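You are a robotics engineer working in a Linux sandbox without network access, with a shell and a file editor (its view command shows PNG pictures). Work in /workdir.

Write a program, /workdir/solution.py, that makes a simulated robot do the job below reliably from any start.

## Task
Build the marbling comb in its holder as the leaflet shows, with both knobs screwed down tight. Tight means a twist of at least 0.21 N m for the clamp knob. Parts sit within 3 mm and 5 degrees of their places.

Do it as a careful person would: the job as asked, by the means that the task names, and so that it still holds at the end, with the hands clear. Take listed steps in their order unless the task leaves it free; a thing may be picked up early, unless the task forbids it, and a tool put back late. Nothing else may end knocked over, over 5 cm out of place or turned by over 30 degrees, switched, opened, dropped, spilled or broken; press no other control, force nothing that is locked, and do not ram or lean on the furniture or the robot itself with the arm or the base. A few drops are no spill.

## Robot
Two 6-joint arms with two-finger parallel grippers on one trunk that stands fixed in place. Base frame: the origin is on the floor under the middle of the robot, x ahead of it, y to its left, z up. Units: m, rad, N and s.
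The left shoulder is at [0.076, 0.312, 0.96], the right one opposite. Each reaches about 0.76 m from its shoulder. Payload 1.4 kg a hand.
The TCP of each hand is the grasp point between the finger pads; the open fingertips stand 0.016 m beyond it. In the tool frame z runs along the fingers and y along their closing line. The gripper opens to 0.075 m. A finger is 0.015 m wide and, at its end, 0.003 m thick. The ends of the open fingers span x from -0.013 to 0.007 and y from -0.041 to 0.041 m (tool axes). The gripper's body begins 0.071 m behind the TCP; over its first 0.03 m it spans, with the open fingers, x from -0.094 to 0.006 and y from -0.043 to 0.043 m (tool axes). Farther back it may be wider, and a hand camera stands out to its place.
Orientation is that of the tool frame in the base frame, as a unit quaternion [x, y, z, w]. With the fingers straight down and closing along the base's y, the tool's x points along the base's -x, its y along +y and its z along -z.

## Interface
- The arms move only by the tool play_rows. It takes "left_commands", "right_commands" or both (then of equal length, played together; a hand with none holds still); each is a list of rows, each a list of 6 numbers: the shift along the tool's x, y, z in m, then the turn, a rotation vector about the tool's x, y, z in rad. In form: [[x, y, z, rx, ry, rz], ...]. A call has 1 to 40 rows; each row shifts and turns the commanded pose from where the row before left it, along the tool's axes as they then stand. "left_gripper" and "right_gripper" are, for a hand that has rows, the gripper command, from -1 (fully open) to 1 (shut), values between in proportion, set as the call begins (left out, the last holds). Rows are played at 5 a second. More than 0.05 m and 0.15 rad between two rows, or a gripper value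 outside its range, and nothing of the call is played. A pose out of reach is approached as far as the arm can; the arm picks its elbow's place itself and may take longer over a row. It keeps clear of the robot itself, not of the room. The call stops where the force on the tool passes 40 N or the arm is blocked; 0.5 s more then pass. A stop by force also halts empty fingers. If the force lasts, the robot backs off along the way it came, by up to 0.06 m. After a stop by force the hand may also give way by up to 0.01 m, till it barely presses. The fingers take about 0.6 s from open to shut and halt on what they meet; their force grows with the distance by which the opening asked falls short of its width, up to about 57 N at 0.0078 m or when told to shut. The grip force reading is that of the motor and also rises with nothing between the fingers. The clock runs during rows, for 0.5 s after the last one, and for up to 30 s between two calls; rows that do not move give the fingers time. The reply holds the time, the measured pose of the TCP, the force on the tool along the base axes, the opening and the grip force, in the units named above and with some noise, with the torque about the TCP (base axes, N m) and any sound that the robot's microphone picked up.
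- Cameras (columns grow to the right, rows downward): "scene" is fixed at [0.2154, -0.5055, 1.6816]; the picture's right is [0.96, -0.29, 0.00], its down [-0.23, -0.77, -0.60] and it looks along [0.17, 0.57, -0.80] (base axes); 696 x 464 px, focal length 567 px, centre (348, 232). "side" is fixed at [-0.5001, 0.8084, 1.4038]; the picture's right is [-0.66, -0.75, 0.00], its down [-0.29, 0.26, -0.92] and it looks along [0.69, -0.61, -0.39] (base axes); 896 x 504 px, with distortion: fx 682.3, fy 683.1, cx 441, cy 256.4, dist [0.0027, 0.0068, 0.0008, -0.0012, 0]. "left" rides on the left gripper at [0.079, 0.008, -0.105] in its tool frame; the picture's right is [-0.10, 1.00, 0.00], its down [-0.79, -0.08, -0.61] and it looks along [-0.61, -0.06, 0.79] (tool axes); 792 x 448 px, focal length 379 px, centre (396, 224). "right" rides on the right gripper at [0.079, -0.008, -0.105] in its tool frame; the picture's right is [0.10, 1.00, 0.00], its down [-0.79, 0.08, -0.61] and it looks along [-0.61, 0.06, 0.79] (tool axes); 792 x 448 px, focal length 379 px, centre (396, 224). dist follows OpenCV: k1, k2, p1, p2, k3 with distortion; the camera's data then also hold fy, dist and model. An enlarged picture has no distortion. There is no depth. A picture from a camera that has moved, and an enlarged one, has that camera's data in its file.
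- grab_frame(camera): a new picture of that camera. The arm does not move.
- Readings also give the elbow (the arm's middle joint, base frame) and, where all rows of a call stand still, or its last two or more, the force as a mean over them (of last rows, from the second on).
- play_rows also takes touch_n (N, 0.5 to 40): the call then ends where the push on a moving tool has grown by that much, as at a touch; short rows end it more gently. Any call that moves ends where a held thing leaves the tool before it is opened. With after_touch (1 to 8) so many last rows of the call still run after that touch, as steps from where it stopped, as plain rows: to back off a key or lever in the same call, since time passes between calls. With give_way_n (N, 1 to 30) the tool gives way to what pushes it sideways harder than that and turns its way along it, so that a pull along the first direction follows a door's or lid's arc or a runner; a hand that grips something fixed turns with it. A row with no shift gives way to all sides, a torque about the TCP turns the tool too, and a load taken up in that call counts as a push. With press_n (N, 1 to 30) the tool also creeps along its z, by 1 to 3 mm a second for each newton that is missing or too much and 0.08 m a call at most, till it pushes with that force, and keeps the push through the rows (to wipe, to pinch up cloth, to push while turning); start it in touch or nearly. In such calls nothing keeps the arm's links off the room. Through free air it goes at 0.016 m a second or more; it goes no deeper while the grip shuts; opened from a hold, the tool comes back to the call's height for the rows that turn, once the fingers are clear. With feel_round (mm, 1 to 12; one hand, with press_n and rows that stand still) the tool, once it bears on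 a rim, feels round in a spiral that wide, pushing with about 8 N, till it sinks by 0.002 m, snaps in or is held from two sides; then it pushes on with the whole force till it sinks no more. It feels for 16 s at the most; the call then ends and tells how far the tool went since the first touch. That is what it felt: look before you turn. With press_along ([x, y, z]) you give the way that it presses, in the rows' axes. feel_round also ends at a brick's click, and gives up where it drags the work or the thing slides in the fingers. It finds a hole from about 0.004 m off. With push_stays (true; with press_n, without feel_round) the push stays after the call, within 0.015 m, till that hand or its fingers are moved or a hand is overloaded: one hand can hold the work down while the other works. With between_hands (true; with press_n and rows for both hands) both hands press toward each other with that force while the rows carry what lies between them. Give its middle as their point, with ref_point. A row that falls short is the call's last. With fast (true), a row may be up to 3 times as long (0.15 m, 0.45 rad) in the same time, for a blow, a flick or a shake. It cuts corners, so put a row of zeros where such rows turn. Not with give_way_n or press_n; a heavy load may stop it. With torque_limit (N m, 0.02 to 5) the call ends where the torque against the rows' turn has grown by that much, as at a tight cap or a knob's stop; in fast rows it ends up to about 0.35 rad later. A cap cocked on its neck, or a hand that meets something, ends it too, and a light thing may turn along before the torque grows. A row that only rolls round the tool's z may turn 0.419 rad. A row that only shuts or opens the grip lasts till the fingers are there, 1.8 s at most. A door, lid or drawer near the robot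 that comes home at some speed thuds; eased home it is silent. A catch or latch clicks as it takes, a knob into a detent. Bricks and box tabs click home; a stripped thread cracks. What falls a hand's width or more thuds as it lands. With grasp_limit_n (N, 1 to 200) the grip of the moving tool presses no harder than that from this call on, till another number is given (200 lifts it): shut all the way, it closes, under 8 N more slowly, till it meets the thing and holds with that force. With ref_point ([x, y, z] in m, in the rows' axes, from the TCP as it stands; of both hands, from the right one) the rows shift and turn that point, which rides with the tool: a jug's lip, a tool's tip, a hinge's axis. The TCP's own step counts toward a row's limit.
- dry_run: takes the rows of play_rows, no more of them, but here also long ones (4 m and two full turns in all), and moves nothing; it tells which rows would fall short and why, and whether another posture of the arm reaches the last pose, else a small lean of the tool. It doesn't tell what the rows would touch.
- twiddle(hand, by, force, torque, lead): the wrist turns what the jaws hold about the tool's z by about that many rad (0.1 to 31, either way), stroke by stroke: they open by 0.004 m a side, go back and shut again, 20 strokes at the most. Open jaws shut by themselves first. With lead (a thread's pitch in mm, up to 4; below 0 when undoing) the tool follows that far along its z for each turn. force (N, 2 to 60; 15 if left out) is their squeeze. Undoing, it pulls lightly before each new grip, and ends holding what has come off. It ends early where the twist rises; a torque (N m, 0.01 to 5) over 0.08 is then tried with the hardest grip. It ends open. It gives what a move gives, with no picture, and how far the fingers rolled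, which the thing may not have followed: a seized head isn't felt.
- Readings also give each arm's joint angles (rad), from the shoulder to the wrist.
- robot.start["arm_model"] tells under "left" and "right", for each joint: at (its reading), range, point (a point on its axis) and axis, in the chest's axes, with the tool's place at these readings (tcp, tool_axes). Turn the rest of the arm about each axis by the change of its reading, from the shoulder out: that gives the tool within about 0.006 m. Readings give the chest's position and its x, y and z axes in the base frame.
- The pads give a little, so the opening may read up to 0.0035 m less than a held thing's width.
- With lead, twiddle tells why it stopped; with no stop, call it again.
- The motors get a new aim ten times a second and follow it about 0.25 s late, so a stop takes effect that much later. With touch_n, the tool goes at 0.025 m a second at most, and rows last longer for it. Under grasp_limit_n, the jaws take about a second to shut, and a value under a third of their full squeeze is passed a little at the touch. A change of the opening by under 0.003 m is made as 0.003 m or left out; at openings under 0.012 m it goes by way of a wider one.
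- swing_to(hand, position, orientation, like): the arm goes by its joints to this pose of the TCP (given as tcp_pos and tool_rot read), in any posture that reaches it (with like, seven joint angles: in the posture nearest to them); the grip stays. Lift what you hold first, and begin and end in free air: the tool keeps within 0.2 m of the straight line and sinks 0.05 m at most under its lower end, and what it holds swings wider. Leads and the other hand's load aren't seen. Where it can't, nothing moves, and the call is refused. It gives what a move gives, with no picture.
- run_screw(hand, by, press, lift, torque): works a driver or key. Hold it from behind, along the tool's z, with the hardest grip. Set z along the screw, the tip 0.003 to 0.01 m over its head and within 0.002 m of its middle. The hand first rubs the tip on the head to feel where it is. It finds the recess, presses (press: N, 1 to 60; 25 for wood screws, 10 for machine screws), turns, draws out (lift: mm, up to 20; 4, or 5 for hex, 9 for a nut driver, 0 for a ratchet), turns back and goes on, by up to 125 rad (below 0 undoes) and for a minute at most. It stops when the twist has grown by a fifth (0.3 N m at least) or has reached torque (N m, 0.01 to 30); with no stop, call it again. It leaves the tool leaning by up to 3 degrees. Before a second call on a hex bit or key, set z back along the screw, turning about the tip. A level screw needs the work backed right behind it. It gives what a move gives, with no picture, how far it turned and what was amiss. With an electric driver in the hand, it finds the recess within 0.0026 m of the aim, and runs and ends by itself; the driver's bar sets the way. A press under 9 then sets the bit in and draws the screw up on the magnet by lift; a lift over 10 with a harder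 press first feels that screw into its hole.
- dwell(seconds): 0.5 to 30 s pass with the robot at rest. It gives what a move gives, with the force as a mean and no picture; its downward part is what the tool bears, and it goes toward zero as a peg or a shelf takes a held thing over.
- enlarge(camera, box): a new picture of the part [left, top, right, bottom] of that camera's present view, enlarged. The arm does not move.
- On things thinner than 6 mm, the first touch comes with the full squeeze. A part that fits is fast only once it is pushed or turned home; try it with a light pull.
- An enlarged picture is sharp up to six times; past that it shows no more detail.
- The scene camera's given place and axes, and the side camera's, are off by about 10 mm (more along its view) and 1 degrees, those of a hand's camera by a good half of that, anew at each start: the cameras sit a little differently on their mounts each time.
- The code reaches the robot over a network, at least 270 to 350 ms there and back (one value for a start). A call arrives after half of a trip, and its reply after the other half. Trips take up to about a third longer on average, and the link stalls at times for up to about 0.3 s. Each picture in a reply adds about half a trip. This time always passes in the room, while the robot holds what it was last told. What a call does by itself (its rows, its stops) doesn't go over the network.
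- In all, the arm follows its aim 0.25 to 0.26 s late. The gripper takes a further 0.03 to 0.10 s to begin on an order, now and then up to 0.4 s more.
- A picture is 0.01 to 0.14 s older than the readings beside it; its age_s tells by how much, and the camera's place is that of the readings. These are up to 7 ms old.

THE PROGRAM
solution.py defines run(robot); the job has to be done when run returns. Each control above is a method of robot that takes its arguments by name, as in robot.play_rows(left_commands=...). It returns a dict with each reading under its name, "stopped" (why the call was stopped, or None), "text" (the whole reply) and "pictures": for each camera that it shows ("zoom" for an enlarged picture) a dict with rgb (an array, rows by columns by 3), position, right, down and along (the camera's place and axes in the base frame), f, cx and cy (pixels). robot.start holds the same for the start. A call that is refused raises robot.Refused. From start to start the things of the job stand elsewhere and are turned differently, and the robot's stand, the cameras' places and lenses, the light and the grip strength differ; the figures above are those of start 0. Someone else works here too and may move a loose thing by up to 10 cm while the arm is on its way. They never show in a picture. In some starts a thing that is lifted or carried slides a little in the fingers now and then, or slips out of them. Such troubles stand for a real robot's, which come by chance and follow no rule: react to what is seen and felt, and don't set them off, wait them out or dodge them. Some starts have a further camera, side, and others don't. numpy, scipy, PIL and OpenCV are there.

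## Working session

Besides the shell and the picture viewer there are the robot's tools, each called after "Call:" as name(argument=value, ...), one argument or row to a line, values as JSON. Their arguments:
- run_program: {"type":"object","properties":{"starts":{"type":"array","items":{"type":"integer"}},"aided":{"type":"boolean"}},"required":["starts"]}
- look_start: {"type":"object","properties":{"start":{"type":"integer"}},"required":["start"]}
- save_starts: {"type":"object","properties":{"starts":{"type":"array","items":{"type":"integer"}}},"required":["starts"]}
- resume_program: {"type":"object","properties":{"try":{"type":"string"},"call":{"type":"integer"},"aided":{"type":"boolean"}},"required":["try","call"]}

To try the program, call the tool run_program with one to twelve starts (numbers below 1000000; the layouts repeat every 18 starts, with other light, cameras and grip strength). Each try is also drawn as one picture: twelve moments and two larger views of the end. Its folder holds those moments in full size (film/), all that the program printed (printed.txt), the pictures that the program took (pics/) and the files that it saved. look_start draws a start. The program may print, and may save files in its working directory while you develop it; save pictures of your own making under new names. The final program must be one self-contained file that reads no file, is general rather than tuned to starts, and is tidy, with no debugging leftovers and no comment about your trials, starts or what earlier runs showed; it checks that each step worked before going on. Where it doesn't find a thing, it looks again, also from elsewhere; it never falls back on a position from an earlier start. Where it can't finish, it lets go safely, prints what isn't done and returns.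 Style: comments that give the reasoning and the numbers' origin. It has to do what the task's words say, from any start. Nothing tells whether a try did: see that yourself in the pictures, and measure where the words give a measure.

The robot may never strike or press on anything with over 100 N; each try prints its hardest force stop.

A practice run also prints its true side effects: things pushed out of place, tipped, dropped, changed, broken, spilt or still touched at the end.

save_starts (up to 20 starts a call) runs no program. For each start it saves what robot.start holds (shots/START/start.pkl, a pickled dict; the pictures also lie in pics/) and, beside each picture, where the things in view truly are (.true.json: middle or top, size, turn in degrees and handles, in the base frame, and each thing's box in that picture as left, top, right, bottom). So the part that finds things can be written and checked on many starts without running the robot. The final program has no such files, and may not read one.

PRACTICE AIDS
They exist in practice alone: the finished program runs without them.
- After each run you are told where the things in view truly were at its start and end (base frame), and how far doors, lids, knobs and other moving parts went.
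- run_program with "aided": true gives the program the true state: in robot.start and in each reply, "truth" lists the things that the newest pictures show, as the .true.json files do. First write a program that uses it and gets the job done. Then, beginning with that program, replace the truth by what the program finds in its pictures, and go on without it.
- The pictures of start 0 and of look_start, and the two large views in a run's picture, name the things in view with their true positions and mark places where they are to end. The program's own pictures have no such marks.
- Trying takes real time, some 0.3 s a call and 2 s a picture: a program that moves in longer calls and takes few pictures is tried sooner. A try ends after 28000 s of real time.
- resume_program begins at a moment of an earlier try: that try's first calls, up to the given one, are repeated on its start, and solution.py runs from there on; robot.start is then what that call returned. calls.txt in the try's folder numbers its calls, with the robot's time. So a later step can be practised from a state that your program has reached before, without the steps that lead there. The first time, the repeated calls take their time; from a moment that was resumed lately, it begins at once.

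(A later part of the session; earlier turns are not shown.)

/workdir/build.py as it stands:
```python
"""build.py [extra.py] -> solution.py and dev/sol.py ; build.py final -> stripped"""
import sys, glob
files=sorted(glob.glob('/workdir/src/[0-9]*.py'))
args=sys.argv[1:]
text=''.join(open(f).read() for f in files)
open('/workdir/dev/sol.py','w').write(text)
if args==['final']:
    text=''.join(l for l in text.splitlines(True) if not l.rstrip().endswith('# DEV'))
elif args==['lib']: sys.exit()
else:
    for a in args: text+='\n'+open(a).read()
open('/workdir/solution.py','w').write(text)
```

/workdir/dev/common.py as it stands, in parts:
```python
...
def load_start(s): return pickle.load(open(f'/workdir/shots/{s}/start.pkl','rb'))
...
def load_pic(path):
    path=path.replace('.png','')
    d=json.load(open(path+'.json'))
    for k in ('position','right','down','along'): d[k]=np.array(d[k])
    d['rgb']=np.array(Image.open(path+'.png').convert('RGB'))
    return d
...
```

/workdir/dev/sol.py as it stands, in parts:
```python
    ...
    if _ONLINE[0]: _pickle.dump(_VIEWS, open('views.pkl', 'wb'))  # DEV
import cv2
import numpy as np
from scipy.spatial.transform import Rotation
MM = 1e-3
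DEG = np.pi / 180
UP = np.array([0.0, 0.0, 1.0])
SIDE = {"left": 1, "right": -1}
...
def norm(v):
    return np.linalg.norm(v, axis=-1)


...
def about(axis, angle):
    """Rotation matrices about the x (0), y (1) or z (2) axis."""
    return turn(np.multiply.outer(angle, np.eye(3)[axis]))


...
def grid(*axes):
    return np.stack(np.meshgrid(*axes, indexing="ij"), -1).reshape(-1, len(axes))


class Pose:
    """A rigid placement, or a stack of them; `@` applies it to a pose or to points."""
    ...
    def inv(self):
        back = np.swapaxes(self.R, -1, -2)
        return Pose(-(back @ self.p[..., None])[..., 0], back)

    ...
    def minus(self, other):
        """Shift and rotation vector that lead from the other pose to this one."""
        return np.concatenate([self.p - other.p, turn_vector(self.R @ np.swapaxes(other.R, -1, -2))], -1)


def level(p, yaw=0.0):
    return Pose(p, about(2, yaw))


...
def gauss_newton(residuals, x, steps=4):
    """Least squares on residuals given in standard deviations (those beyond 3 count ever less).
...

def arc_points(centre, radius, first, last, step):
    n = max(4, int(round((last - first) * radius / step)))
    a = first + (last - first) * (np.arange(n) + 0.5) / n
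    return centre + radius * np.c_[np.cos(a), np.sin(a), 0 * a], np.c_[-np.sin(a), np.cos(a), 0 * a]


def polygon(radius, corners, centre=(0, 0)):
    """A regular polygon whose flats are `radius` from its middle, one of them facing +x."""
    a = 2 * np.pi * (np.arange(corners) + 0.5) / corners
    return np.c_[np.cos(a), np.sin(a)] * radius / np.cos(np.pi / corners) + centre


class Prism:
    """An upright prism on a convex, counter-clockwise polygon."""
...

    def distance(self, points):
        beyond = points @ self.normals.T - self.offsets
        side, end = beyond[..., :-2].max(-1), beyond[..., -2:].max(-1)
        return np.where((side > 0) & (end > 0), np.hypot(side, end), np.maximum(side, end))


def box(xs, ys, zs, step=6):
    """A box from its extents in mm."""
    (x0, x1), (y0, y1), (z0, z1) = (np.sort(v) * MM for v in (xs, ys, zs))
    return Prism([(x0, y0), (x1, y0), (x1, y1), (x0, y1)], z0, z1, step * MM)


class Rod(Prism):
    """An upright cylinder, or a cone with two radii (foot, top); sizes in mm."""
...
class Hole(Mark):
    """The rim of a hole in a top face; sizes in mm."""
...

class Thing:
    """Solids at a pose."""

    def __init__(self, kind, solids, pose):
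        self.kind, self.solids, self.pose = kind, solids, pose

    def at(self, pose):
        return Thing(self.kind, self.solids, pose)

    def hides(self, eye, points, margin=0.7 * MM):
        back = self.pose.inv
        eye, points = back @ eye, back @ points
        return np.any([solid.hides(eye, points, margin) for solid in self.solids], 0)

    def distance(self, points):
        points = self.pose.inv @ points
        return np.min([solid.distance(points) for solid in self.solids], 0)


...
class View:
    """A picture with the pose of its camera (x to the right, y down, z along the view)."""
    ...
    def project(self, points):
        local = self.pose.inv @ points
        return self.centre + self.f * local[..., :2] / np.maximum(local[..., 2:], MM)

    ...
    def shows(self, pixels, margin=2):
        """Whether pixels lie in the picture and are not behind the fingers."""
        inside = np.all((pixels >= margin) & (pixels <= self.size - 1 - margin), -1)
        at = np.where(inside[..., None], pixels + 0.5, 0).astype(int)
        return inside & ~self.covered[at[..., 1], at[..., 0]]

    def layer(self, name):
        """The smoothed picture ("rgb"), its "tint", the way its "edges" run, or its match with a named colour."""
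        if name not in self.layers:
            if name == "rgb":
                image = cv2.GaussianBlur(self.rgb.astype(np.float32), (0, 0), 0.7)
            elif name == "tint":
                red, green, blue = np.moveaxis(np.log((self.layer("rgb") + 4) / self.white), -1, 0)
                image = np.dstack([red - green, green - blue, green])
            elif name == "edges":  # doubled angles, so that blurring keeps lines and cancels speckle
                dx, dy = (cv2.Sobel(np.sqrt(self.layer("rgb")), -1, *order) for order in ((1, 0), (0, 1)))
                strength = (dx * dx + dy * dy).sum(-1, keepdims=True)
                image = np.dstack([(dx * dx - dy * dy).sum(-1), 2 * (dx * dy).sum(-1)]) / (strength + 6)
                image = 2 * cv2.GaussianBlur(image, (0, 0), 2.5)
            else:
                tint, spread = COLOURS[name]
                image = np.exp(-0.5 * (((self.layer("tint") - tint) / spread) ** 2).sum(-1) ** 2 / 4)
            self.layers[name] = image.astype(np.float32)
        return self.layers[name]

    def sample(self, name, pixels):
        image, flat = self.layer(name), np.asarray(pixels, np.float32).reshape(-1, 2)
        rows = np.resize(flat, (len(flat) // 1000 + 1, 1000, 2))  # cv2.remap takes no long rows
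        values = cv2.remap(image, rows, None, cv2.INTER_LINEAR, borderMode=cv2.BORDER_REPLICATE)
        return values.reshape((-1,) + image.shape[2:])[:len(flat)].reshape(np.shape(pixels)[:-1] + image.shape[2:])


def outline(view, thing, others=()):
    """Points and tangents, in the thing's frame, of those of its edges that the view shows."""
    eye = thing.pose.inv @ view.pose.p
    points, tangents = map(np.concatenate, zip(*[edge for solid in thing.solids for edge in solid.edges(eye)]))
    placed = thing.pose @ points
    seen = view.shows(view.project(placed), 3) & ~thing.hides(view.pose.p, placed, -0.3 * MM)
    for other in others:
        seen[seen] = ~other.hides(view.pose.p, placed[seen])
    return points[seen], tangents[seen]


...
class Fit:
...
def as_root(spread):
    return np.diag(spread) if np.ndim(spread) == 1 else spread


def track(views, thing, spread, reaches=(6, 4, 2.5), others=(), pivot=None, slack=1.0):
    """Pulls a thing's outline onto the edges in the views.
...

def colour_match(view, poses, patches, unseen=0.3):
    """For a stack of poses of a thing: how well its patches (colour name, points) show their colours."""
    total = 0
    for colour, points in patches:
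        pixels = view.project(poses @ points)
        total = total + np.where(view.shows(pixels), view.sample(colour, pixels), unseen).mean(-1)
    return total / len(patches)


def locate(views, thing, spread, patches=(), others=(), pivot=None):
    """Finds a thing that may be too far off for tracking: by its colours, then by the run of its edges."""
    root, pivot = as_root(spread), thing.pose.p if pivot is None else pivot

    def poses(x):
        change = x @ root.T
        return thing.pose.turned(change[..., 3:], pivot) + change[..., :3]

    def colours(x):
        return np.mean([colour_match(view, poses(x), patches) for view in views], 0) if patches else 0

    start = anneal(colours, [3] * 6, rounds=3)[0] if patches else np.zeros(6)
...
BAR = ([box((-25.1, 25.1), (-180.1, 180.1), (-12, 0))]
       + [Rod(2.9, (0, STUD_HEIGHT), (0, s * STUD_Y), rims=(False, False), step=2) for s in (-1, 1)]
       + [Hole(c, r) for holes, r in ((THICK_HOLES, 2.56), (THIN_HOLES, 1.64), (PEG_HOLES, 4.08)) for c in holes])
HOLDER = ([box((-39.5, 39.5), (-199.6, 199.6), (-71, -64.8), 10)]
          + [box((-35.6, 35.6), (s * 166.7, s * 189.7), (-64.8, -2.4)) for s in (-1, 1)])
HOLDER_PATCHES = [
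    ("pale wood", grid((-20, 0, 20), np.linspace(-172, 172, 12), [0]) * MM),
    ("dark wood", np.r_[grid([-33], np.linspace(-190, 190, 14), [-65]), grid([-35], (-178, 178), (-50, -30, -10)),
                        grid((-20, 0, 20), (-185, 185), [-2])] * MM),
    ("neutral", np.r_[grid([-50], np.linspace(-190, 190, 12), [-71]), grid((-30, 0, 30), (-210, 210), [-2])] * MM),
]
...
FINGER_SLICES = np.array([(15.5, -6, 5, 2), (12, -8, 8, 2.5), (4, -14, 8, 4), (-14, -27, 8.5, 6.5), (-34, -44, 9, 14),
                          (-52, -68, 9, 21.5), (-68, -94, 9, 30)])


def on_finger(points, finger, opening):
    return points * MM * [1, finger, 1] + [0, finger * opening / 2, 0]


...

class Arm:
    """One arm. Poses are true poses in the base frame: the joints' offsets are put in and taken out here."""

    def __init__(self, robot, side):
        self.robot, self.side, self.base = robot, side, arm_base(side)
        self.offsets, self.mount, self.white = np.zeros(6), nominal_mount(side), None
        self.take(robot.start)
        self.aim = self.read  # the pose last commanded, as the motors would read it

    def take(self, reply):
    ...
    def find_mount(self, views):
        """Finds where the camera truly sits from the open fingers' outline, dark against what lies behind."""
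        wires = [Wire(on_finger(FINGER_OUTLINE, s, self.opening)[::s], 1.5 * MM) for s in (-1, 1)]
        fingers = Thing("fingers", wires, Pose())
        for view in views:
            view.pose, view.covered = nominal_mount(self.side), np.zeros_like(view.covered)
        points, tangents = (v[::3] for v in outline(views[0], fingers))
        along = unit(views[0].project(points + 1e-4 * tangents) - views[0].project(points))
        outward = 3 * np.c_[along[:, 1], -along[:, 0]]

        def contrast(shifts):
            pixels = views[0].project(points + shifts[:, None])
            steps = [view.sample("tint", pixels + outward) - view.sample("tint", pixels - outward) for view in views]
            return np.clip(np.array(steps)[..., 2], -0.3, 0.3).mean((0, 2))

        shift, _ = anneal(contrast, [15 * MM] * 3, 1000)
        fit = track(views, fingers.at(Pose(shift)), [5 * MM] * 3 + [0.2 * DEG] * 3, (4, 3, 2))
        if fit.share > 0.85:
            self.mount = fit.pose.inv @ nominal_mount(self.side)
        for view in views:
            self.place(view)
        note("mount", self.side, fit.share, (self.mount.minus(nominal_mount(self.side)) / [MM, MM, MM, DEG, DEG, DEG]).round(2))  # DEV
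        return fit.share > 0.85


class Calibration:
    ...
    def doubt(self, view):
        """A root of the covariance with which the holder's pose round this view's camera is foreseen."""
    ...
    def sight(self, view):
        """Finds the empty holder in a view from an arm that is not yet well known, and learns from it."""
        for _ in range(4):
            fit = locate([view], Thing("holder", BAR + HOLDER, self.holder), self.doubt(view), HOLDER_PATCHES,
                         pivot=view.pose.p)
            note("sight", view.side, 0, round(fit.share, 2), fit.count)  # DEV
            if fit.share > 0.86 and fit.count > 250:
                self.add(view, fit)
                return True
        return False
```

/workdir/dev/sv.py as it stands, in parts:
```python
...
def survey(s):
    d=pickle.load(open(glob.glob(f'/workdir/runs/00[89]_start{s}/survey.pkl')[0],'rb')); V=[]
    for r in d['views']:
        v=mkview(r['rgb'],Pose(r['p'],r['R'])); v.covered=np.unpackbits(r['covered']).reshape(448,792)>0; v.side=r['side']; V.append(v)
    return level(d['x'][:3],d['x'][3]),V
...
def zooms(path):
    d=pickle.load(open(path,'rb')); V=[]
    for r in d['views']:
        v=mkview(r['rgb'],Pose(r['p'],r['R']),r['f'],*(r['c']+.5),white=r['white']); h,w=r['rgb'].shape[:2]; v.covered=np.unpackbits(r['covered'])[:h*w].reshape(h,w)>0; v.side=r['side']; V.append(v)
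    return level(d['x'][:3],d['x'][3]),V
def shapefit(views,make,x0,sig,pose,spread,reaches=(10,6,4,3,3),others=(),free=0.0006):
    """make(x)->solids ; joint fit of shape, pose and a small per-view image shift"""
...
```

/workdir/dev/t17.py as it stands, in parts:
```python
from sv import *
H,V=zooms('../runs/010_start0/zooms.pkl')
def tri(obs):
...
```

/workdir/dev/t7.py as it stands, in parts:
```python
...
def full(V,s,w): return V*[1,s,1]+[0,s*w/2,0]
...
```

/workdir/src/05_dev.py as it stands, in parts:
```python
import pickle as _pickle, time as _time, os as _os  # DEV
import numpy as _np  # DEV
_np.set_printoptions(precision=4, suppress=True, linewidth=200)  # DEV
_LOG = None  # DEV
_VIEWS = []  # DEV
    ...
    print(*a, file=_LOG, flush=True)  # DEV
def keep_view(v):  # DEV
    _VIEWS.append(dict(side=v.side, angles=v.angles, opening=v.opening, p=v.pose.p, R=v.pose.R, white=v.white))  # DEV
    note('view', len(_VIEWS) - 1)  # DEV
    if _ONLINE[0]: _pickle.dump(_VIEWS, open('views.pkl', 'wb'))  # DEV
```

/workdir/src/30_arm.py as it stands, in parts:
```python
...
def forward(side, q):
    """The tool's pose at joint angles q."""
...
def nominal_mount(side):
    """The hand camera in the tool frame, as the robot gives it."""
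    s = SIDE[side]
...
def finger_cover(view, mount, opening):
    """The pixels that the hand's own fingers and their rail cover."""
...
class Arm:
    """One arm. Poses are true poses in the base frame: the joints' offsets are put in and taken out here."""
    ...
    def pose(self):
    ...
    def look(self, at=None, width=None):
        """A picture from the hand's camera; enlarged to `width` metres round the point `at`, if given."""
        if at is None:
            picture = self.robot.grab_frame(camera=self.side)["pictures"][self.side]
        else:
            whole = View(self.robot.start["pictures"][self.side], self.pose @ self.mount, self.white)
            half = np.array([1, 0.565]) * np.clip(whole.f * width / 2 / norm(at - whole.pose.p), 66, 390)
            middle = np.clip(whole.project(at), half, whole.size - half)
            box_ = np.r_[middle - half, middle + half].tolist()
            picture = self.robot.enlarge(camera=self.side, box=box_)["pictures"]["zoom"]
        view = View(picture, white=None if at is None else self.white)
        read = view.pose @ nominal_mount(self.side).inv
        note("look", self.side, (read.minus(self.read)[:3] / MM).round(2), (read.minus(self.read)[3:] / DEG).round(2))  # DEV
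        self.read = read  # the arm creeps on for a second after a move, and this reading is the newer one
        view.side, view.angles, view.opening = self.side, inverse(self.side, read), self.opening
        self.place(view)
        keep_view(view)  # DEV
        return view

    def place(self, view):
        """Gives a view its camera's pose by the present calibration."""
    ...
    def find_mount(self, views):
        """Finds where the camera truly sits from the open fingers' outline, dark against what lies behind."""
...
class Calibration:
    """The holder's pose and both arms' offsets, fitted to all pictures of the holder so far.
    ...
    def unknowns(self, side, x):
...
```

```bash
cd /workdir/dev; cat >> sv.py <<'E'
def replay(run):
    """all hand views of a run, as recorded (pose by the calibration of that moment)"""
    recs=pickle.load(open(run+'/views.pkl','rb')); fs=[f for f in sorted(glob.glob(run+'/pics/*.png'),key=lambda f:int(f.split('/')[-1].split('_')[0])) if not f.split('/')[-1].startswith('000') and 'scene' not in f and 'side' not in f]
    assert len(fs)>=len(recs),(len(fs),len(recs))
    class L:
        def __len__(s): return len(recs)
        def __getitem__(s,i):
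            r=recs[i]; v=View(load_pic(fs[i]),Pose(r['p'],r['R']),r['white']); v.side,v.angles,v.opening=r['side'],r['angles'],r['opening']
            v.mount=Pose(*r['mount']) if 'mount' in r else nominal_mount(v.side)
            v.covered=finger_cover(v,v.mount,v.opening); return v
    return L()
E
sed -i 's/white=v.white))  # DEV/white=v.white, mount=(mount.p, mount.R)))  # DEV/; s/def keep_view(v):/def keep_view(v, mount):/' ../src/05_dev.py; sed -i 's/keep_view(view)  # DEV/keep_view(view, self.mount)  # DEV/' ../src/30_arm.py; python ../build.py lib
cat > t21.py <<'E'
from sv import *
run='../runs/010_start0'; V=list(replay(run)); x=pickle.load(open(run+'/zooms.pkl','rb'))['x']
class R: start=load_start(0)
arms={h:Arm(R,h) for h in SIDE}; cal=Calibration(arms)
for h in SIDE:
    v=[v for v in V if v.side==h][0]; arms[h].opening=v.opening; arms[h].find_mount([v]); cal.mounts[h]=arms[h].mount
for h in SIDE: arms[h].offsets,arms[h].mount=cal.unknowns(h,x)
H=level(x[:3],x[3])
strip=lambda t:[box((-22,22),(-168,168),(-t,0),4)]+[Hole((0,s*128,0),3.6) for s in (-1,1)]
pin=lambda r:[Rod(6,(-11,-.8)),Rod((6,5.2),(-.8,0),rims=(False,True)),Rod(r,(-38,-11),rims=(False,False))]
knob=[Prism(polygon(14.78*MM,8),-12*MM,0,MM),Hole((0,0,0),3.28)]
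L=[Thing('h',BAR+HOLDER,H),Thing('cork',strip(4),level([0.4531,-0.0259,0.7571],-11.4*DEG)),Thing('clamp',strip(12),level([0.3791,-0.0109,0.7645],-11.5*DEG)),
   Thing('p1',pin(2.5),Pose([0.3773,0.2727,0.8041],about(0,2.1*DEG))),Thing('p2',pin(1.5),Pose([0.4559,0.2895,0.8048],about(0,2.1*DEG))),Thing('k',knob,level([0.4707,-0.3525,0.7607],14.6*DEG))]
Zs=[0,-.055,-.047,-.006,-.006,-.053]
obs=[]
for i,v in enumerate(V):
    arms[v.side].place(v)
    for k,t in enumerate(L):
        if len(outline(v,t)[0])<(200 if k<3 else 60) or (k>=3)!=(v.f>400): continue
        sl=max(1,v.f/950)
        f=track([v],t,[3*MM]*3+[.005]*3,(14,9,6,4,2.5),pivot=v.pose.p,slack=sl)
        if f.share>.75:
            c=f.pose.inv@v.pose; W=np.linalg.cholesky(np.linalg.inv(4*np.linalg.inv(f.information-np.diag(np.array([3*MM]*3+[.005]*3)**-2.)*.999)+Calibration.NOISE)).T
            obs.append((i,v.side,k,v.angles,c,W))
print(len(obs),[(o[0],o[2]) for o in obs])
def sag(q):
    a=np.cumsum(q[1:4]); s=np.sin(a); w=s[2]*.15*np.cos(q[4])
    return np.array([0,s[0]*.264*2.6+s[1]*.252*1.6+w,s[1]*.252*1.6+w,w,0,0])
def fit(mode):
    def parts(y):
        x=y[:28]; out=[]
        for i,h,k,q,c,W in obs:
            o,m=cal.unknowns(h,x); q2=q+o+sag(q)*np.r_[0,y[43:46],0,0]
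            P=level(x[:3],x[3]) if k==0 else Pose(np.r_[L[k].pose.p[:2]+y[25+3*k:27+3*k],x[2]+Zs[k]+y[45+k]],about(2,y[27+3*k])@L[k].pose.R)
            out.append(W@(P@c).minus(forward(h,q2)@m))
        return np.array(out)
    sp=np.r_[Calibration.SPREAD,[.02,.02,.05]*5,[.05 if mode else 1e-6]*3,[.0005]*5]; y0=np.r_[Calibration.USUAL,np.zeros(23)]
    y,C=gauss_newton(lambda y:np.r_[(y-y0)/sp,parts(y).ravel()],np.r_[x,np.zeros(23)],3)
    r=parts(y); print(mode,'chi2',(r**2).sum().round(),r.size,'sag',y[43:46],np.sqrt(np.diag(C))[43:46],'dz',y[46:]/MM,'holder',y[:4]); print((y[4:10]/DEG).round(2),(y[16:22]/DEG).round(2),(y[10:13]/MM).round(1),(y[22:25]/MM).round(1),(y[13:16]/DEG).round(2),(y[25:28]/DEG).round(2)); print((r**2).sum(1).round())
print((x[4:10]/DEG).round(2),(x[16:22]/DEG).round(2))
fit(0); fit(1)
E
python t21.py
```

```text
55 [(0, 0), (0, 1), (0, 2), (1, 0), (2, 0), (2, 1), (3, 0), (3, 1), (3, 2), (4, 0), (5, 0), (5, 1), (6, 0), (6, 1), (6, 2), (7, 0), (7, 1), (8, 0), (8, 1), (9, 0), (9, 1), (9, 2), (10, 0), (11, 0), (11, 1), (12, 0), (14, 4), (16, 0), (16, 1), (16, 2), (18, 4), (19, 3), (21, 0), (22, 4), (23, 4), (24, 3), (26, 0), (26, 2), (27, 3), (27, 4), (28, 3), (28, 4), (29, 3), (31, 0), (31, 1), (32, 5), (35, 1), (35, 2), (36, 5), (39, 0), (40, 5), (42, 0), (42, 1), (42, 2), (43, 5)]
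[-2.59  0.09 -0.45 -0.93 -0.51  1.95] [-3.81  0.32  0.66  6.19  1.58  0.42]
0 chi2 121.0 330 sag [0. 0. 0.] [0. 0. 0.] dz [-0.501  -0.388  -0.4879 -0.3662  0.2787] holder [ 0.5664  0.0048  0.813  -0.0561]
[-2.66  0.22 -0.66 -0.79 -0.56  2.19] [-3.87  0.28  0.67  6.26  1.65  0.82] [ 0.2  0.3 -1.5] [-0.1 -0.3 -1.4] [-0.47  0.12 -0.18] [-0.44 -0.2   0.05]
[3. 4. 3. 3. 2. 2. 3. 1. 5. 7. 1. 1. 3. 4. 5. 5. 3. 6. 5. 3. 1. 2. 5. 6. 3. 1. 1. 0. 0. 1. 0. 1. 2. 0. 0. 1. 2. 2. 0. 0. 0. 0. 1. 1. 2. 1. 2. 1. 1. 5. 1. 4. 1. 2. 2.]
1 chi2 102.0 330 sag [0.004  0.0182 0.0514] [0.0026 0.014  0.0212] dz [-0.4865 -0.3799 -0.4284 -0.3145  0.3141] holder [ 0.5671  0.0047  0.8131 -0.0565]
[-2.63  0.14 -1.33 -0.73 -0.56  2.23] [-3.94  0.13  0.01  6.27  1.66  0.83] [ 0.2  0.1 -0.8] [-0.1 -0.6 -0.7] [-0.47  0.09 -0.19] [-0.42 -0.15  0.01]
[1. 2. 2. 1. 3. 2. 3. 1. 5. 4. 2. 1. 1. 1. 3. 4. 3. 6. 5. 3. 1. 2. 4. 7. 4. 1. 1. 0. 0. 1. 0. 1. 1. 0. 0. 1. 2. 2. 0. 0. 0. 0. 0. 1. 2. 1. 2. 1. 1. 3. 0. 4. 1. 2. 3.]
```

```bash
cd /workdir
python - <<'E'
p='/workdir/src/10_geometry.py'; s=open(p).read()
s=s.replace('''        return np.where((side > 0) & (end > 0), np.hypot(side, end), np.maximum(side, end))

''','''        return np.where((side > 0) & (end > 0), np.hypot(side, end), np.maximum(side, end))

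    def skin(self):
        """Points on the sides and top, 5 mm apart at most: too close for a fingertip to pass between."""
        ring = np.vstack([spaced(a, b) for a, b in zip(self.corners, np.roll(self.corners, -1, 0))])
        top = grid(*map(spaced, self.corners.min(0), self.corners.max(0)), [self.top])
        sides = [np.c_[ring, np.full(len(ring), z)] for z in spaced(self.foot, self.top)]
        return np.vstack(sides + [top[self.distance(top) < 1e-6]])

''',1)
s=s.replace('''def arc_points(''','''def spaced(a, b, step=5 * MM):
    return np.linspace(a, b, int(np.linalg.norm(b - a) / step) + 2)


def arc_points(''',1)
s=s.replace('''    def distance(self, points):
        return np.ones(points.shape[:-1])
''','''    def distance(self, points):
        return np.ones(points.shape[:-1])

    def skin(self):
        return np.zeros((0, 3))
''',1)
a=s.index('class Thing:')
s=s[:a]+'''class Shape:
    """Solids that make up one kind of thing, and patches (colour, points) that help to find it."""

    def __init__(self, name, solids, patches=()):
        self.name, self.solids, self.patches = name, solids, patches
        skin = np.vstack([solid.skin() for solid in solids])
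        self.skin = skin[np.unique((skin / (1.5 * MM)).round(), axis=0, return_index=True)[1]]


class Thing:
    """A shape at a pose."""

    def __init__(self, shape, pose):
        self.shape, self.pose = shape, pose

    def at(self, pose):
        return Thing(self.shape, pose)

    def hides(self, eye, points, margin=0.7 * MM):
        back = self.pose.inv
        eye, points = back @ eye, back @ points
        return np.any([solid.hides(eye, points, margin) for solid in self.shape.solids], 0)

    def distance(self, points):
        points = self.pose.inv @ points
        return np.min([solid.distance(points) for solid in self.shape.solids], 0)
'''
open(p,'w').write(s)

p='/workdir/src/20_vision.py'; s=open(p).read()
s=s.replace("for solid in thing.solids for","for solid in thing.shape.solids for")
a=s.index('def colour_match'); 
s=s[:a]+'''def colour_match(view, poses, patches, unseen=0.3):
    """For a stack of poses of a thing: how well its patches show their colours."""
    total = 0
    for colour, points in patches:
        pixels = view.project(poses @ points)
        total = total + np.where(view.shows(pixels), view.sample(colour, pixels), unseen).mean(-1)
    return total / len(patches)


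'''+s[s.index('def locate'):]
s=s.replace('def locate(views, thing, spread, patches=(), others=(), pivot=None):','def locate(views, thing, spread, others=(), pivot=None):')
s=s.replace('''    root, pivot = as_root(spread), thing.pose.p if pivot is None else pivot
''','''    root, pivot, patches = as_root(spread), thing.pose.p if pivot is None else pivot, thing.shape.patches
''')
s=s.replace('''            else:
                tint, spread = COLOURS[name]''','''            elif name.startswith("not "):
                image = 1 - self.layer(name[4:])
            else:
                tint, spread = COLOURS[name]''')
open(p,'w').write(s)

p='/workdir/src/30_arm.py'; s=open(p).read()
s=s.replace('fingers = Thing("fingers", wires, Pose())','fingers = Thing(Shape("fingers", wires), Pose())')
s=s.replace('''            fit = locate([view], Thing("holder", BAR + HOLDER, self.holder), self.doubt(view), HOLDER_PATCHES,
                         pivot=view.pose.p)''','''            fit = locate([view], Thing(HOLDER, self.holder), self.doubt(view), pivot=view.pose.p)''')
s=s.replace('''class Arm:
''','''def hand_distance(points, opening, camera):
    """No more than the distance of points (tool frame) from the hand, whose sizes are in mm here."""
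    x, y, z = np.moveaxis(points / MM, -1, 0)
    y = np.abs(y)
    far, near, thick = (np.interp(-z, -FINGER_SLICES[:, 0], FINGER_SLICES[:, k]) for k in (1, 2, 3))
    out = y - opening / 2 / MM
    parts = [(0.8 * (far - x), x - near, -out, 0.92 * (out - thick), z - 15.5, -71 - z),  # the fingers
             (-94 - x, x - 9, y - 45, z + 68, -101 - z),  # their drive
             (np.hypot(x + 44, y) - 35, z + 101, -260 - z),  # the wrist
             (-x, x - 80, y - 18, z + 100, -140 - z),  # the camera's bracket
             (norm(points - camera) / MM - CAMERA_RADIUS,)]
    return functools.reduce(np.minimum, (functools.reduce(np.maximum, part) for part in parts)) * MM


def hand_corners(opening):
    """The points of the hand, camera aside, that can be its lowest."""
    slices = np.array([(x, y, z) for z, far, near, thick in FINGER_SLICES for x in (far, near) for y in (0, thick)])
    return np.vstack([on_finger(slices, s, opening) for s in (-1, 1)] + [grid((-94, 9), (-45, 45), (-68, -101)) * MM])


class Arm:
''',1)
s=s.replace('''

def on_finger(''','''CAMERA_RADIUS, CAMERA_BEHIND = 21, 9  # mm: a ball round the camera, its middle this far behind the lens


def on_finger(''',1).replace(''', (-68, -94, 9, 30)])
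CAMERA''',''', (-68, -94, 9, 30)])
CAMERA''')
open(p,'w').write(s)
p='/workdir/src/10_geometry.py'; s=open(p).read()
s=s.replace("import cv2\n","import functools\n\nimport cv2\n",1); open(p,'w').write(s)
E
cat > src/25_parts.py <<'E'


# ---------------------------------------------------------------- the kit
# Sizes are in mm, from fitting each part's outline to calibrated pictures.

# Tints are log(red/green), log(green/blue) and log(green), each relative to the neutral surfaces;
# the second triple is how far shading and reflections move them.
COLOURS = {
    "pale wood": ((0.18, 0.33, -0.1), (0.05, 0.07, 0.35)),
    "wood": ((0.30, 0.42, -0.3), (0.08, 0.11, 0.4)),
    "dark wood": ((0.30, 0.22, -0.9), (0.09, 0.09, 0.4)),
    "neutral": ((0.0, 0.0, -0.1), (0.06, 0.07, 0.4)),
    "paper": ((0.01, 0.02, 0.4), (0.08, 0.1, 0.2)),
    "red": ((1.0, 0.02, -0.9), (0.24, 0.13, 0.7)),
    "blue": ((-0.58, -0.42, -0.4), (0.2, 0.12, 0.6)),
    "yellow": ((0.1, 1.2, 0.0), (0.1, 0.35, 0.6)),
    "black": ((0.0, 0.0, -1.4), (0.11, 0.13, 0.5)),
}


def ring(radius, z, count=12):
    return np.c_[polygon(radius, count), np.full(count, z)] * MM


def board(half_x, half_y, z=0):
    """Patches of a wooden rectangle: wood just within its rim and none just beyond."""
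    def rim(x, y):
        return np.r_[grid((-x, x), np.arange(-y, y, 12), [z]), grid(np.arange(-x, x, 4), (-y, y), [z])] * MM
    return [("wood", rim(half_x - 6, half_y - 6)), ("not wood", rim(half_x + 12, half_y + 12))]


# The pin bar's frame: origin in the middle of its top, x away from the robot, y along the bar.
BAR_HEIGHT = 71 * MM
STUD_Y, STUD_HEIGHT = 128, 38.7
THICK_HOLES = [(12.5, 34 * (k + 0.5), 0) for k in range(-3, 3)]
THIN_HOLES = [(-12.5, 34 * k, 0) for k in range(-3, 4)]
PEG_HOLES = [(0, 153 * s, 0) for s in (-1, 1)]
BAR = Shape("pin bar", [box((-25.1, 25.1), (-180.1, 180.1), (-12, 0))]
            + [Rod(2.9, (0, STUD_HEIGHT), (0, s * STUD_Y), rims=(False, False), step=2) for s in (-1, 1)]
            + [Hole(c, r) for holes, r in ((THICK_HOLES, 2.56), (THIN_HOLES, 1.64), (PEG_HOLES, 4.08)) for c in holes])
HOLDER = Shape("holder", BAR.solids + [box((-39.5, 39.5), (-199.6, 199.6), (-71, -64.8), 10)]
               + [box((-35.6, 35.6), (s * 166.7, s * 189.7), (-64.8, -2.4)) for s in (-1, 1)], [
    ("pale wood", grid((-20, 0, 20), np.linspace(-172, 172, 12), [0]) * MM),
    ("dark wood", np.r_[grid([-33], np.linspace(-190, 190, 14), [-65]), grid([-35], (-178, 178), (-50, -30, -10)),
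                        grid((-20, 0, 20), (-185, 185), [-2])] * MM),
    ("neutral", np.r_[grid([-50], np.linspace(-190, 190, 12), [-71]), grid((-30, 0, 30), (-210, 210), [-2])] * MM)])

HEAD = 11  # the height of a pin's or peg's head; their origin is in the middle of the head, the tip below it


def headed(name, colour, head, shaft, length, point):
    """A pin or peg from the radii of its head and shaft, its length and the length of its point."""
    top, tip = HEAD / 2, HEAD / 2 - length
    shape = Shape(name, [Rod(head, (-top, top - 0.8)), Rod((head, head - 0.8), (top - 0.8, top), rims=(False, True)),
                         Rod(shaft, (tip + point, -top), rims=(False, False)),
                         Rod((0.15 * shaft, shaft), (tip, tip + point), rims=(False, False), step=0.5)],
                  [(colour, np.r_[ring(head - 2.5, 3, 6), ring(head - 2.5, -3, 6)]),
                   ("not " + colour, np.r_[ring(head + 6, 0, 10), grid([0], [0], (-top - 9, top + 9)) * MM])])
    shape.colour, shape.head, shape.tip = colour, head * MM, tip * MM * UP
    return shape


THICK = headed("thick pin", "red", 6, 2.5, 61, 5)
THIN = headed("thin pin", "blue", 6, 1.5, 61, 5)
PEG = headed("guide peg", "yellow", 8, 4, 43, 5)
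PEG.patches.append(("wood", grid([0], [0], np.linspace(-30, -14, 5)) * MM))

# A knob's origin is in the middle of its octagonal grip, under which sits a round boss.
KNOB = Shape("knob", [Prism(polygon(14.78 * MM, 8), -6 * MM, 6 * MM, MM), Hole((0, 0, 6), 3.28),
                      Rod(8, (-12, -6), rims=(True, False))],
             [("black", np.r_[ring(11, 4), ring(6, 0, 6)]), ("not black", ring(27, 0))])

# The origin of the strips and of a pin block is in the middle of their top face.
CORK_THICKNESS, CLAMP_THICKNESS = 4, 11.5
STRIP_HOLES = [Hole((0, s * STUD_Y, 0), 3.6) for s in (-1, 1)]
CORK = Shape("cork strip", [box((-22, 22), (-168, 168), (-CORK_THICKNESS, 0), 4)] + STRIP_HOLES, board(22, 168))
CLAMP = Shape("clamp bar", [box((-22, 22), (-168, 168), (-CLAMP_THICKNESS, 0), 4),
                            box((-8.5, 8.5), (-74, 74), (0, 26.5), 4)] + STRIP_HOLES, board(22, 168))
BLOCK = Shape("pin block", [box((-36, 36), (-76, 76), (-26, 0), 4)], board(36, 76))
RACK_HEIGHT = 12
RACK = Shape("rack", [box((-63.5, 63.5), (s * 95, s * 107), (0, RACK_HEIGHT), 3) for s in (-1, 1)]
             + [box((-8, 8), (-95, 95), (0, 3), 4)])

# The leaflet's frame lies in its face, x across it and z up along it; it leans back from its foot.
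LEAFLET_LEAN = 30 * DEG
LEAFLET = Shape("leaflet", [box((0, 1.5), (-210, 210), (0, 330), 8)],
                [("paper", np.r_[grid([0], (-205, 205), np.arange(10, 320, 20)), grid([0], np.arange(-200, 201, 20), (4, 14))] * MM),
                 ("not paper", np.r_[grid([0], (-222, 222), np.arange(10, 320, 20)), grid([-9], np.arange(-200, 201, 20), [-8])] * MM)])
LEAFLET.skin = grid([0], np.linspace(-210, 210, 36), np.linspace(0, 330, 28)) * MM  # no fingertip comes near it
E
python build.py lib; cd dev; python -c "
from sol import *
for s in (HOLDER,THICK,THIN,PEG,KNOB,CORK,CLAMP,BLOCK,RACK,LEAFLET): print(s.name,len(s.skin))"
```

```text
holder 4571
thick pin 168
thin pin 162
guide peg 182
knob 182
cork strip 844
clamp bar 1715
pin block 1064
rack 844
leaflet 1008
```

```bash
cd /workdir; cat >> src/20_vision.py <<'E'


class Scan:
    """Level maps of where a colour shows in all views at once: a thing stands out only at its own height."""

    STEP, CORNER, CELLS = 2 * MM, np.array([0.05, -0.8]), (500, 800)

    def __init__(self, views, screens):
        self.views, self.maps, self.masks = views, {}, []
        for view in views:
            hidden = view.covered.astype(np.uint8)
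            for points in screens:
                ahead = points[(view.pose.inv @ points)[:, 2] > 0.02]
                if len(ahead):
                    cv2.fillConvexPoly(hidden, cv2.convexHull(view.project(ahead).round().astype(np.int32)), 1)
            self.masks.append(1 - hidden.astype(np.float32))

    def map(self, colour, height):
        key = colour, round(height / (4 * MM))
        if colour.startswith("not "):
            return 1 - self.map(colour[4:], height)
        if key not in self.maps:
            total, weight = np.zeros((2,) + self.CELLS, np.float32)
            rows, columns = np.indices(self.CELLS, np.float32, sparse=True)
            for view, mask in zip(self.views, self.masks):
                lens = np.array([[view.f, 0, view.centre[0]], [0, view.f, view.centre[1]], [0, 0, 1]])
                corner = np.r_[self.CORNER, key[1] * 4 * MM] - view.pose.p
                H = lens @ view.pose.R.T @ np.column_stack([(0, self.STEP, 0), (self.STEP, 0, 0), corner])
                seen, match = (cv2.warpPerspective(image, H, self.CELLS[::-1], flags=cv2.WARP_INVERSE_MAP | cv2.INTER_LINEAR)
                               for image in (mask, view.layer(colour)))
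                depth = H[2, 0] * columns + H[2, 1] * rows + H[2, 2]
                seen *= (depth > 0.05) * 0.3 / np.maximum(depth, 0.2)  # a view from 0.3 m counts as one
                total += seen * match
                weight += seen
            self.maps[key] = (total / (weight + 0.4)).ravel()
        return self.maps[key]

    def search(self, shape, rests, least, taken=()):
        """Yields (score, thing), best first, for a shape in any of the resting poses shifted over the table."""
        found = []
        for rest in rests:
            inner = np.zeros(self.CELLS, bool)
            inner[100:-100, 100:-100] = True
            if len(shape.skin) > 500:  # large things can do with a coarser grid
                inner[::2] = inner[:, ::2] = False
            cells = np.flatnonzero(inner.ravel() & (self.map(shape.patches[0][0], rest.p[2]) > 0.3))
            score = 1
            for colour, points in shape.patches:
                placed = rest @ points
                shifts = (placed[:, :2] / self.STEP).round().astype(int) @ [self.CELLS[1], 1]
                maps = {z: self.map(colour, z) for z in set(placed[:, 2].round(3))}
                score = score * np.mean([maps[z][cells + k] for k, z in zip(shifts, placed[:, 2].round(3))], 0)
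            found += [(score[k], cells[k], rest) for k in np.flatnonzero(score > least)]
        taken = list(taken)
        found.sort(key=lambda entry: -entry[0])
        places = np.array([np.r_[self.CORNER + self.STEP * np.array(divmod(cell, self.CELLS[1])), rest.p[2]]
                           for _, cell, rest in found]).reshape(-1, 3)
        free = np.ones(len(found), bool)
        while True:
            for thing in taken:
                free &= thing.distance(places) > 8 * MM
            if not free.any():
                return
            score, _, rest = found[free.argmax()]
            taken = [Thing(shape, Pose(places[free.argmax()], rest.R))]
            yield score, taken[0]
E
python build.py lib; cd dev; cat > t22.py <<'E'
from sv import *
import sys,time
def good(s):
    H,V=survey(s); hold=Thing(HOLDER,H); G=[]
    for i,v in enumerate(V):
        f=track([v],hold,[MM]*3+[.002]*3,(3,),pivot=v.pose.p)
        if f.share>.8 and norm(f.pose.p-H.p)<.004 or i in (0,7): G.append(v)
    return H,G
for s in map(int,sys.argv[1:]):
    H,V=good(s); t0=time.time(); T=H.p[2]-BAR_HEIGHT
    screens=[H@HOLDER.solids[k].skin() for k in (0,-1,-2)]
    sc=Scan(V,screens); out=f'{s} n{len(V)}'
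    def rests(h,lean,n,period=2*np.pi): return [Pose([0,0,T+h*MM],about(2,a)@about(1,lean*DEG)) for a in np.arange(n)*period/n]
    for sh,r,n in ((THICK,rests(59.5,0,1),6),(THIN,rests(59.5,0,1),7),(PEG,rests(7.5,82,24),2),(KNOB,rests(12,0,1),2),(CORK,rests(19,0,90,np.pi),2),(BLOCK,rests(26,0,45,np.pi),2)):
        f=[x for x,_ in zip(sc.search(sh,r,.1,strips if sh is BLOCK else ()),range(n+1))]
        if sh is CORK: strips=[t for _,t in f[:2]]
        out+=f' | {sh.name[:5]} '+' '.join('%.2f'%x[0] for x in f[n-2:])
    print(out,round(time.time()-t0,1))
E
python t22.py 0 1 2 3 6 8 11 13 14 15 16
```

```text
0 n12 | thick 0.60 0.55 | thin  0.53 0.45 | guide 0.31 0.28 0.12 | knob 0.76 0.65 0.40 | cork  0.77 0.66 0.38 | pin b 0.66 0.66 0.36 6.1
1 n11 | thick 0.52 0.52 | thin  0.46 0.41 | guide 0.21 0.17 0.17 | knob 0.73 0.70 0.41 | cork  0.75 0.59 0.42 | pin b 0.63 0.54 0.44 5.6
2 n10 | thick 0.67 0.67 | thin  0.52 0.42 | guide 0.37 0.27 | knob 0.68 0.52 0.41 | cork  0.72 0.60 0.33 | pin b 0.58 0.58 0.35 5.2
3 n11 | thick 0.62 0.59 | thin  0.47 0.41 | guide 0.40 0.19 0.11 | knob 0.80 0.63 0.39 | cork  0.69 0.62 0.37 | pin b 0.61 0.48 0.36 6.0
6 n10 | thick 0.53 0.52 0.18 | thin  0.41 0.41 0.36 | guide 0.27 0.19 | knob 0.41 0.37 0.36 | cork  0.73 0.53 0.39 | pin b 0.54 0.53 0.35 5.7
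8 n13 | thick 0.69 0.65 0.14 | thin  0.60 0.53 | guide 0.21 0.20 0.18 | knob 0.80 0.72 0.37 | cork  0.71 0.67 0.39 | pin b 0.71 0.68 0.42 6.1
11 n10 | thick 0.63 0.59 0.11 | thin  0.53 0.45 0.15 | guide 0.29 0.29 0.11 | knob 0.76 0.62 0.34 | cork  0.70 0.58 0.39 | pin b 0.61 0.55 0.37 4.6
13 n10 | thick 0.55 0.54 | thin  0.43 0.41 0.36 | guide 0.33 0.22 | knob 0.64 0.40 0.39 | cork  0.79 0.67 0.41 | pin b 0.62 0.59 0.39 4.8
14 n13 | thick 0.67 0.65 | thin  0.53 0.49 0.11 | guide 0.19 | knob 0.77 0.35 0.34 | cork  0.70 0.60 0.41 | pin b 0.62 0.60 0.36 5.5
15 n12 | thick 0.64 0.62 0.12 | thin  0.54 0.51 0.40 | guide 0.30 0.19 | knob 0.75 0.54 0.39 | cork  0.59 0.50 0.38 | pin b 0.67 0.64 0.43 5.5
16 n11 | thick 0.65 0.59 0.12 | thin  0.53 0.48 | guide 0.31 0.29 | knob 0.62 0.49 0.38 | cork  0.68 0.60 0.42 | pin b 0.66 0.60 0.42 5.4
```

```bash
cd /workdir/dev; sed -i 's/^for s in map(int,sys.argv\[1:\]):/for s in map(int,sys.argv[1:] if __name__=="__main__" else []):/' t22.py; cat > t23.py <<'E'
from t22 import *
ims=[]
for s in range(18):
    H,V=good(s); hold=Thing(HOLDER,H); out=f'{s} {H.p[:2].round(3)}'
    g=Thing(LEAFLET,Pose(H@[.11,0,-.068],H.R@about(1,LEAFLET_LEAN)))
    for vs in (V[1:4],V):
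        f=locate(vs,g,[.022,.06,.0005,.001,.001,.08],[hold]); P=H.inv@f.pose
        out+=f' | {f.share:.2f} {f.count} {(P.p/MM).round()} {P.yaw/DEG:.1f}'
    v=V[1]; t=v.sample('tint',v.project(f.pose@np.array([[0,.205,.1],[0,.205,.2],[0,.22,.1],[0,.22,.2]])))[:,2]
    print(out,t.round(2))
E
python t23.py
```

```text
0 [0.567 0.007] | 0.88 152 [ 93.  54. -67.] 6.1 | 0.76 441 [ 93.  55. -67.] 5.3 [ 0.28  0.3  -0.24  0.01]
1 [0.626 0.071] | 0.92 158 [144.  64. -67.] 3.3 | 0.86 618 [145.  65. -68.] 3.2 [ 0.14  0.14 -0.57 -0.12]
2 [ 0.571 -0.085] | 0.81 193 [ 66. 108. -67.] 0.2 | 0.71 384 [ 65. 109. -66.] 0.1 [ 0.29  0.31 -0.28  0.03]
3 [0.615 0.036] | 0.98 121 [104. -64. -66.] -9.3 | 0.87 526 [104. -64. -68.] -9.4 [ 0.27  0.28 -0.36  0.03]
4 [ 0.563 -0.068] | 0.94 164 [130.  21. -66.] 5.3 | 0.75 590 [129.  21. -69.] 4.9 [ 0.33  0.33 -0.33  0.03]
5 [ 0.563 -0.024] | 0.93 103 [ 81.  13. -66.] -3.1 | 0.92 422 [ 71.  19. -68.] -3.3 [ 0.25  0.24 -0.33 -0.02]
6 [ 0.624 -0.008] | 0.95 279 [112.  -0. -67.] 0.0 | 0.81 539 [112.   0. -67.] 0.2 [ 0.25  0.29 -0.43 -0.  ]
7 [0.567 0.024] | 0.46 99 [152.  -1. -69.] 4.5 | 0.83 468 [ 60. -17. -68.] 4.6 [ 0.23  0.23 -0.2   0.07]
8 [0.579 0.076] | 0.96 181 [143.  21. -68.] 4.4 | 0.81 687 [143.  22. -68.] 3.6 [ 0.2   0.14 -0.34 -0.16]
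9 [0.635 0.071] | 0.95 101 [ 88.  13. -68.] -9.8 | 0.81 430 [ 78.  18. -67.] -9.7 [ 0.14  0.14 -0.25 -0.1 ]
10 [ 0.674 -0.079] | 0.90 225 [129. -33. -67.] -2.5 | 0.88 524 [129. -33. -67.] -2.6 [ 0.24  0.22 -0.66 -0.06]
11 [ 0.58  -0.061] | 0.81 188 [152. -16. -68.] 1.3 | 0.86 604 [151. -15. -67.] 1.0 [ 0.24 -0.94 -0.6   0.  ]
12 [ 0.674 -0.091] | 1.00 60 [ 99.  62. -68.] 11.4 | 0.71 268 [ 98.  62. -68.] 11.6 [ 0.34  0.34 -0.33  0.01]
13 [ 0.631 -0.077] | 0.89 230 [154. -34. -67.] -2.9 | 0.85 552 [154. -33. -67.] -2.6 [ 0.3  -1.3  -0.52 -1.36]
14 [ 0.625 -0.058] | 0.98 232 [112.  -0. -67.] 0.0 | 0.86 558 [112.  -0. -67.] -0.0 [ 0.29 -0.82 -0.39  0.01]
15 [ 0.62  -0.021] | 0.90 116 [ 44.  31. -68.] -0.8 | 0.81 448 [ 46.  32. -68.] -1.5 [ 0.21  0.2  -0.28 -0.05]
16 [0.624 0.012] | 0.91 283 [146. -18. -67.] 2.6 | 0.93 757 [146. -17. -67.] 2.7 [ 0.24  0.23 -0.67 -0.06]
17 [ 0.62  -0.007] | 0.96 136 [ 64. -89. -67.] 4.1 | 0.36 308 [ 180. -127.  -67.] 2.9 [-1.41 -1.45 -1.41 -1.35]
```

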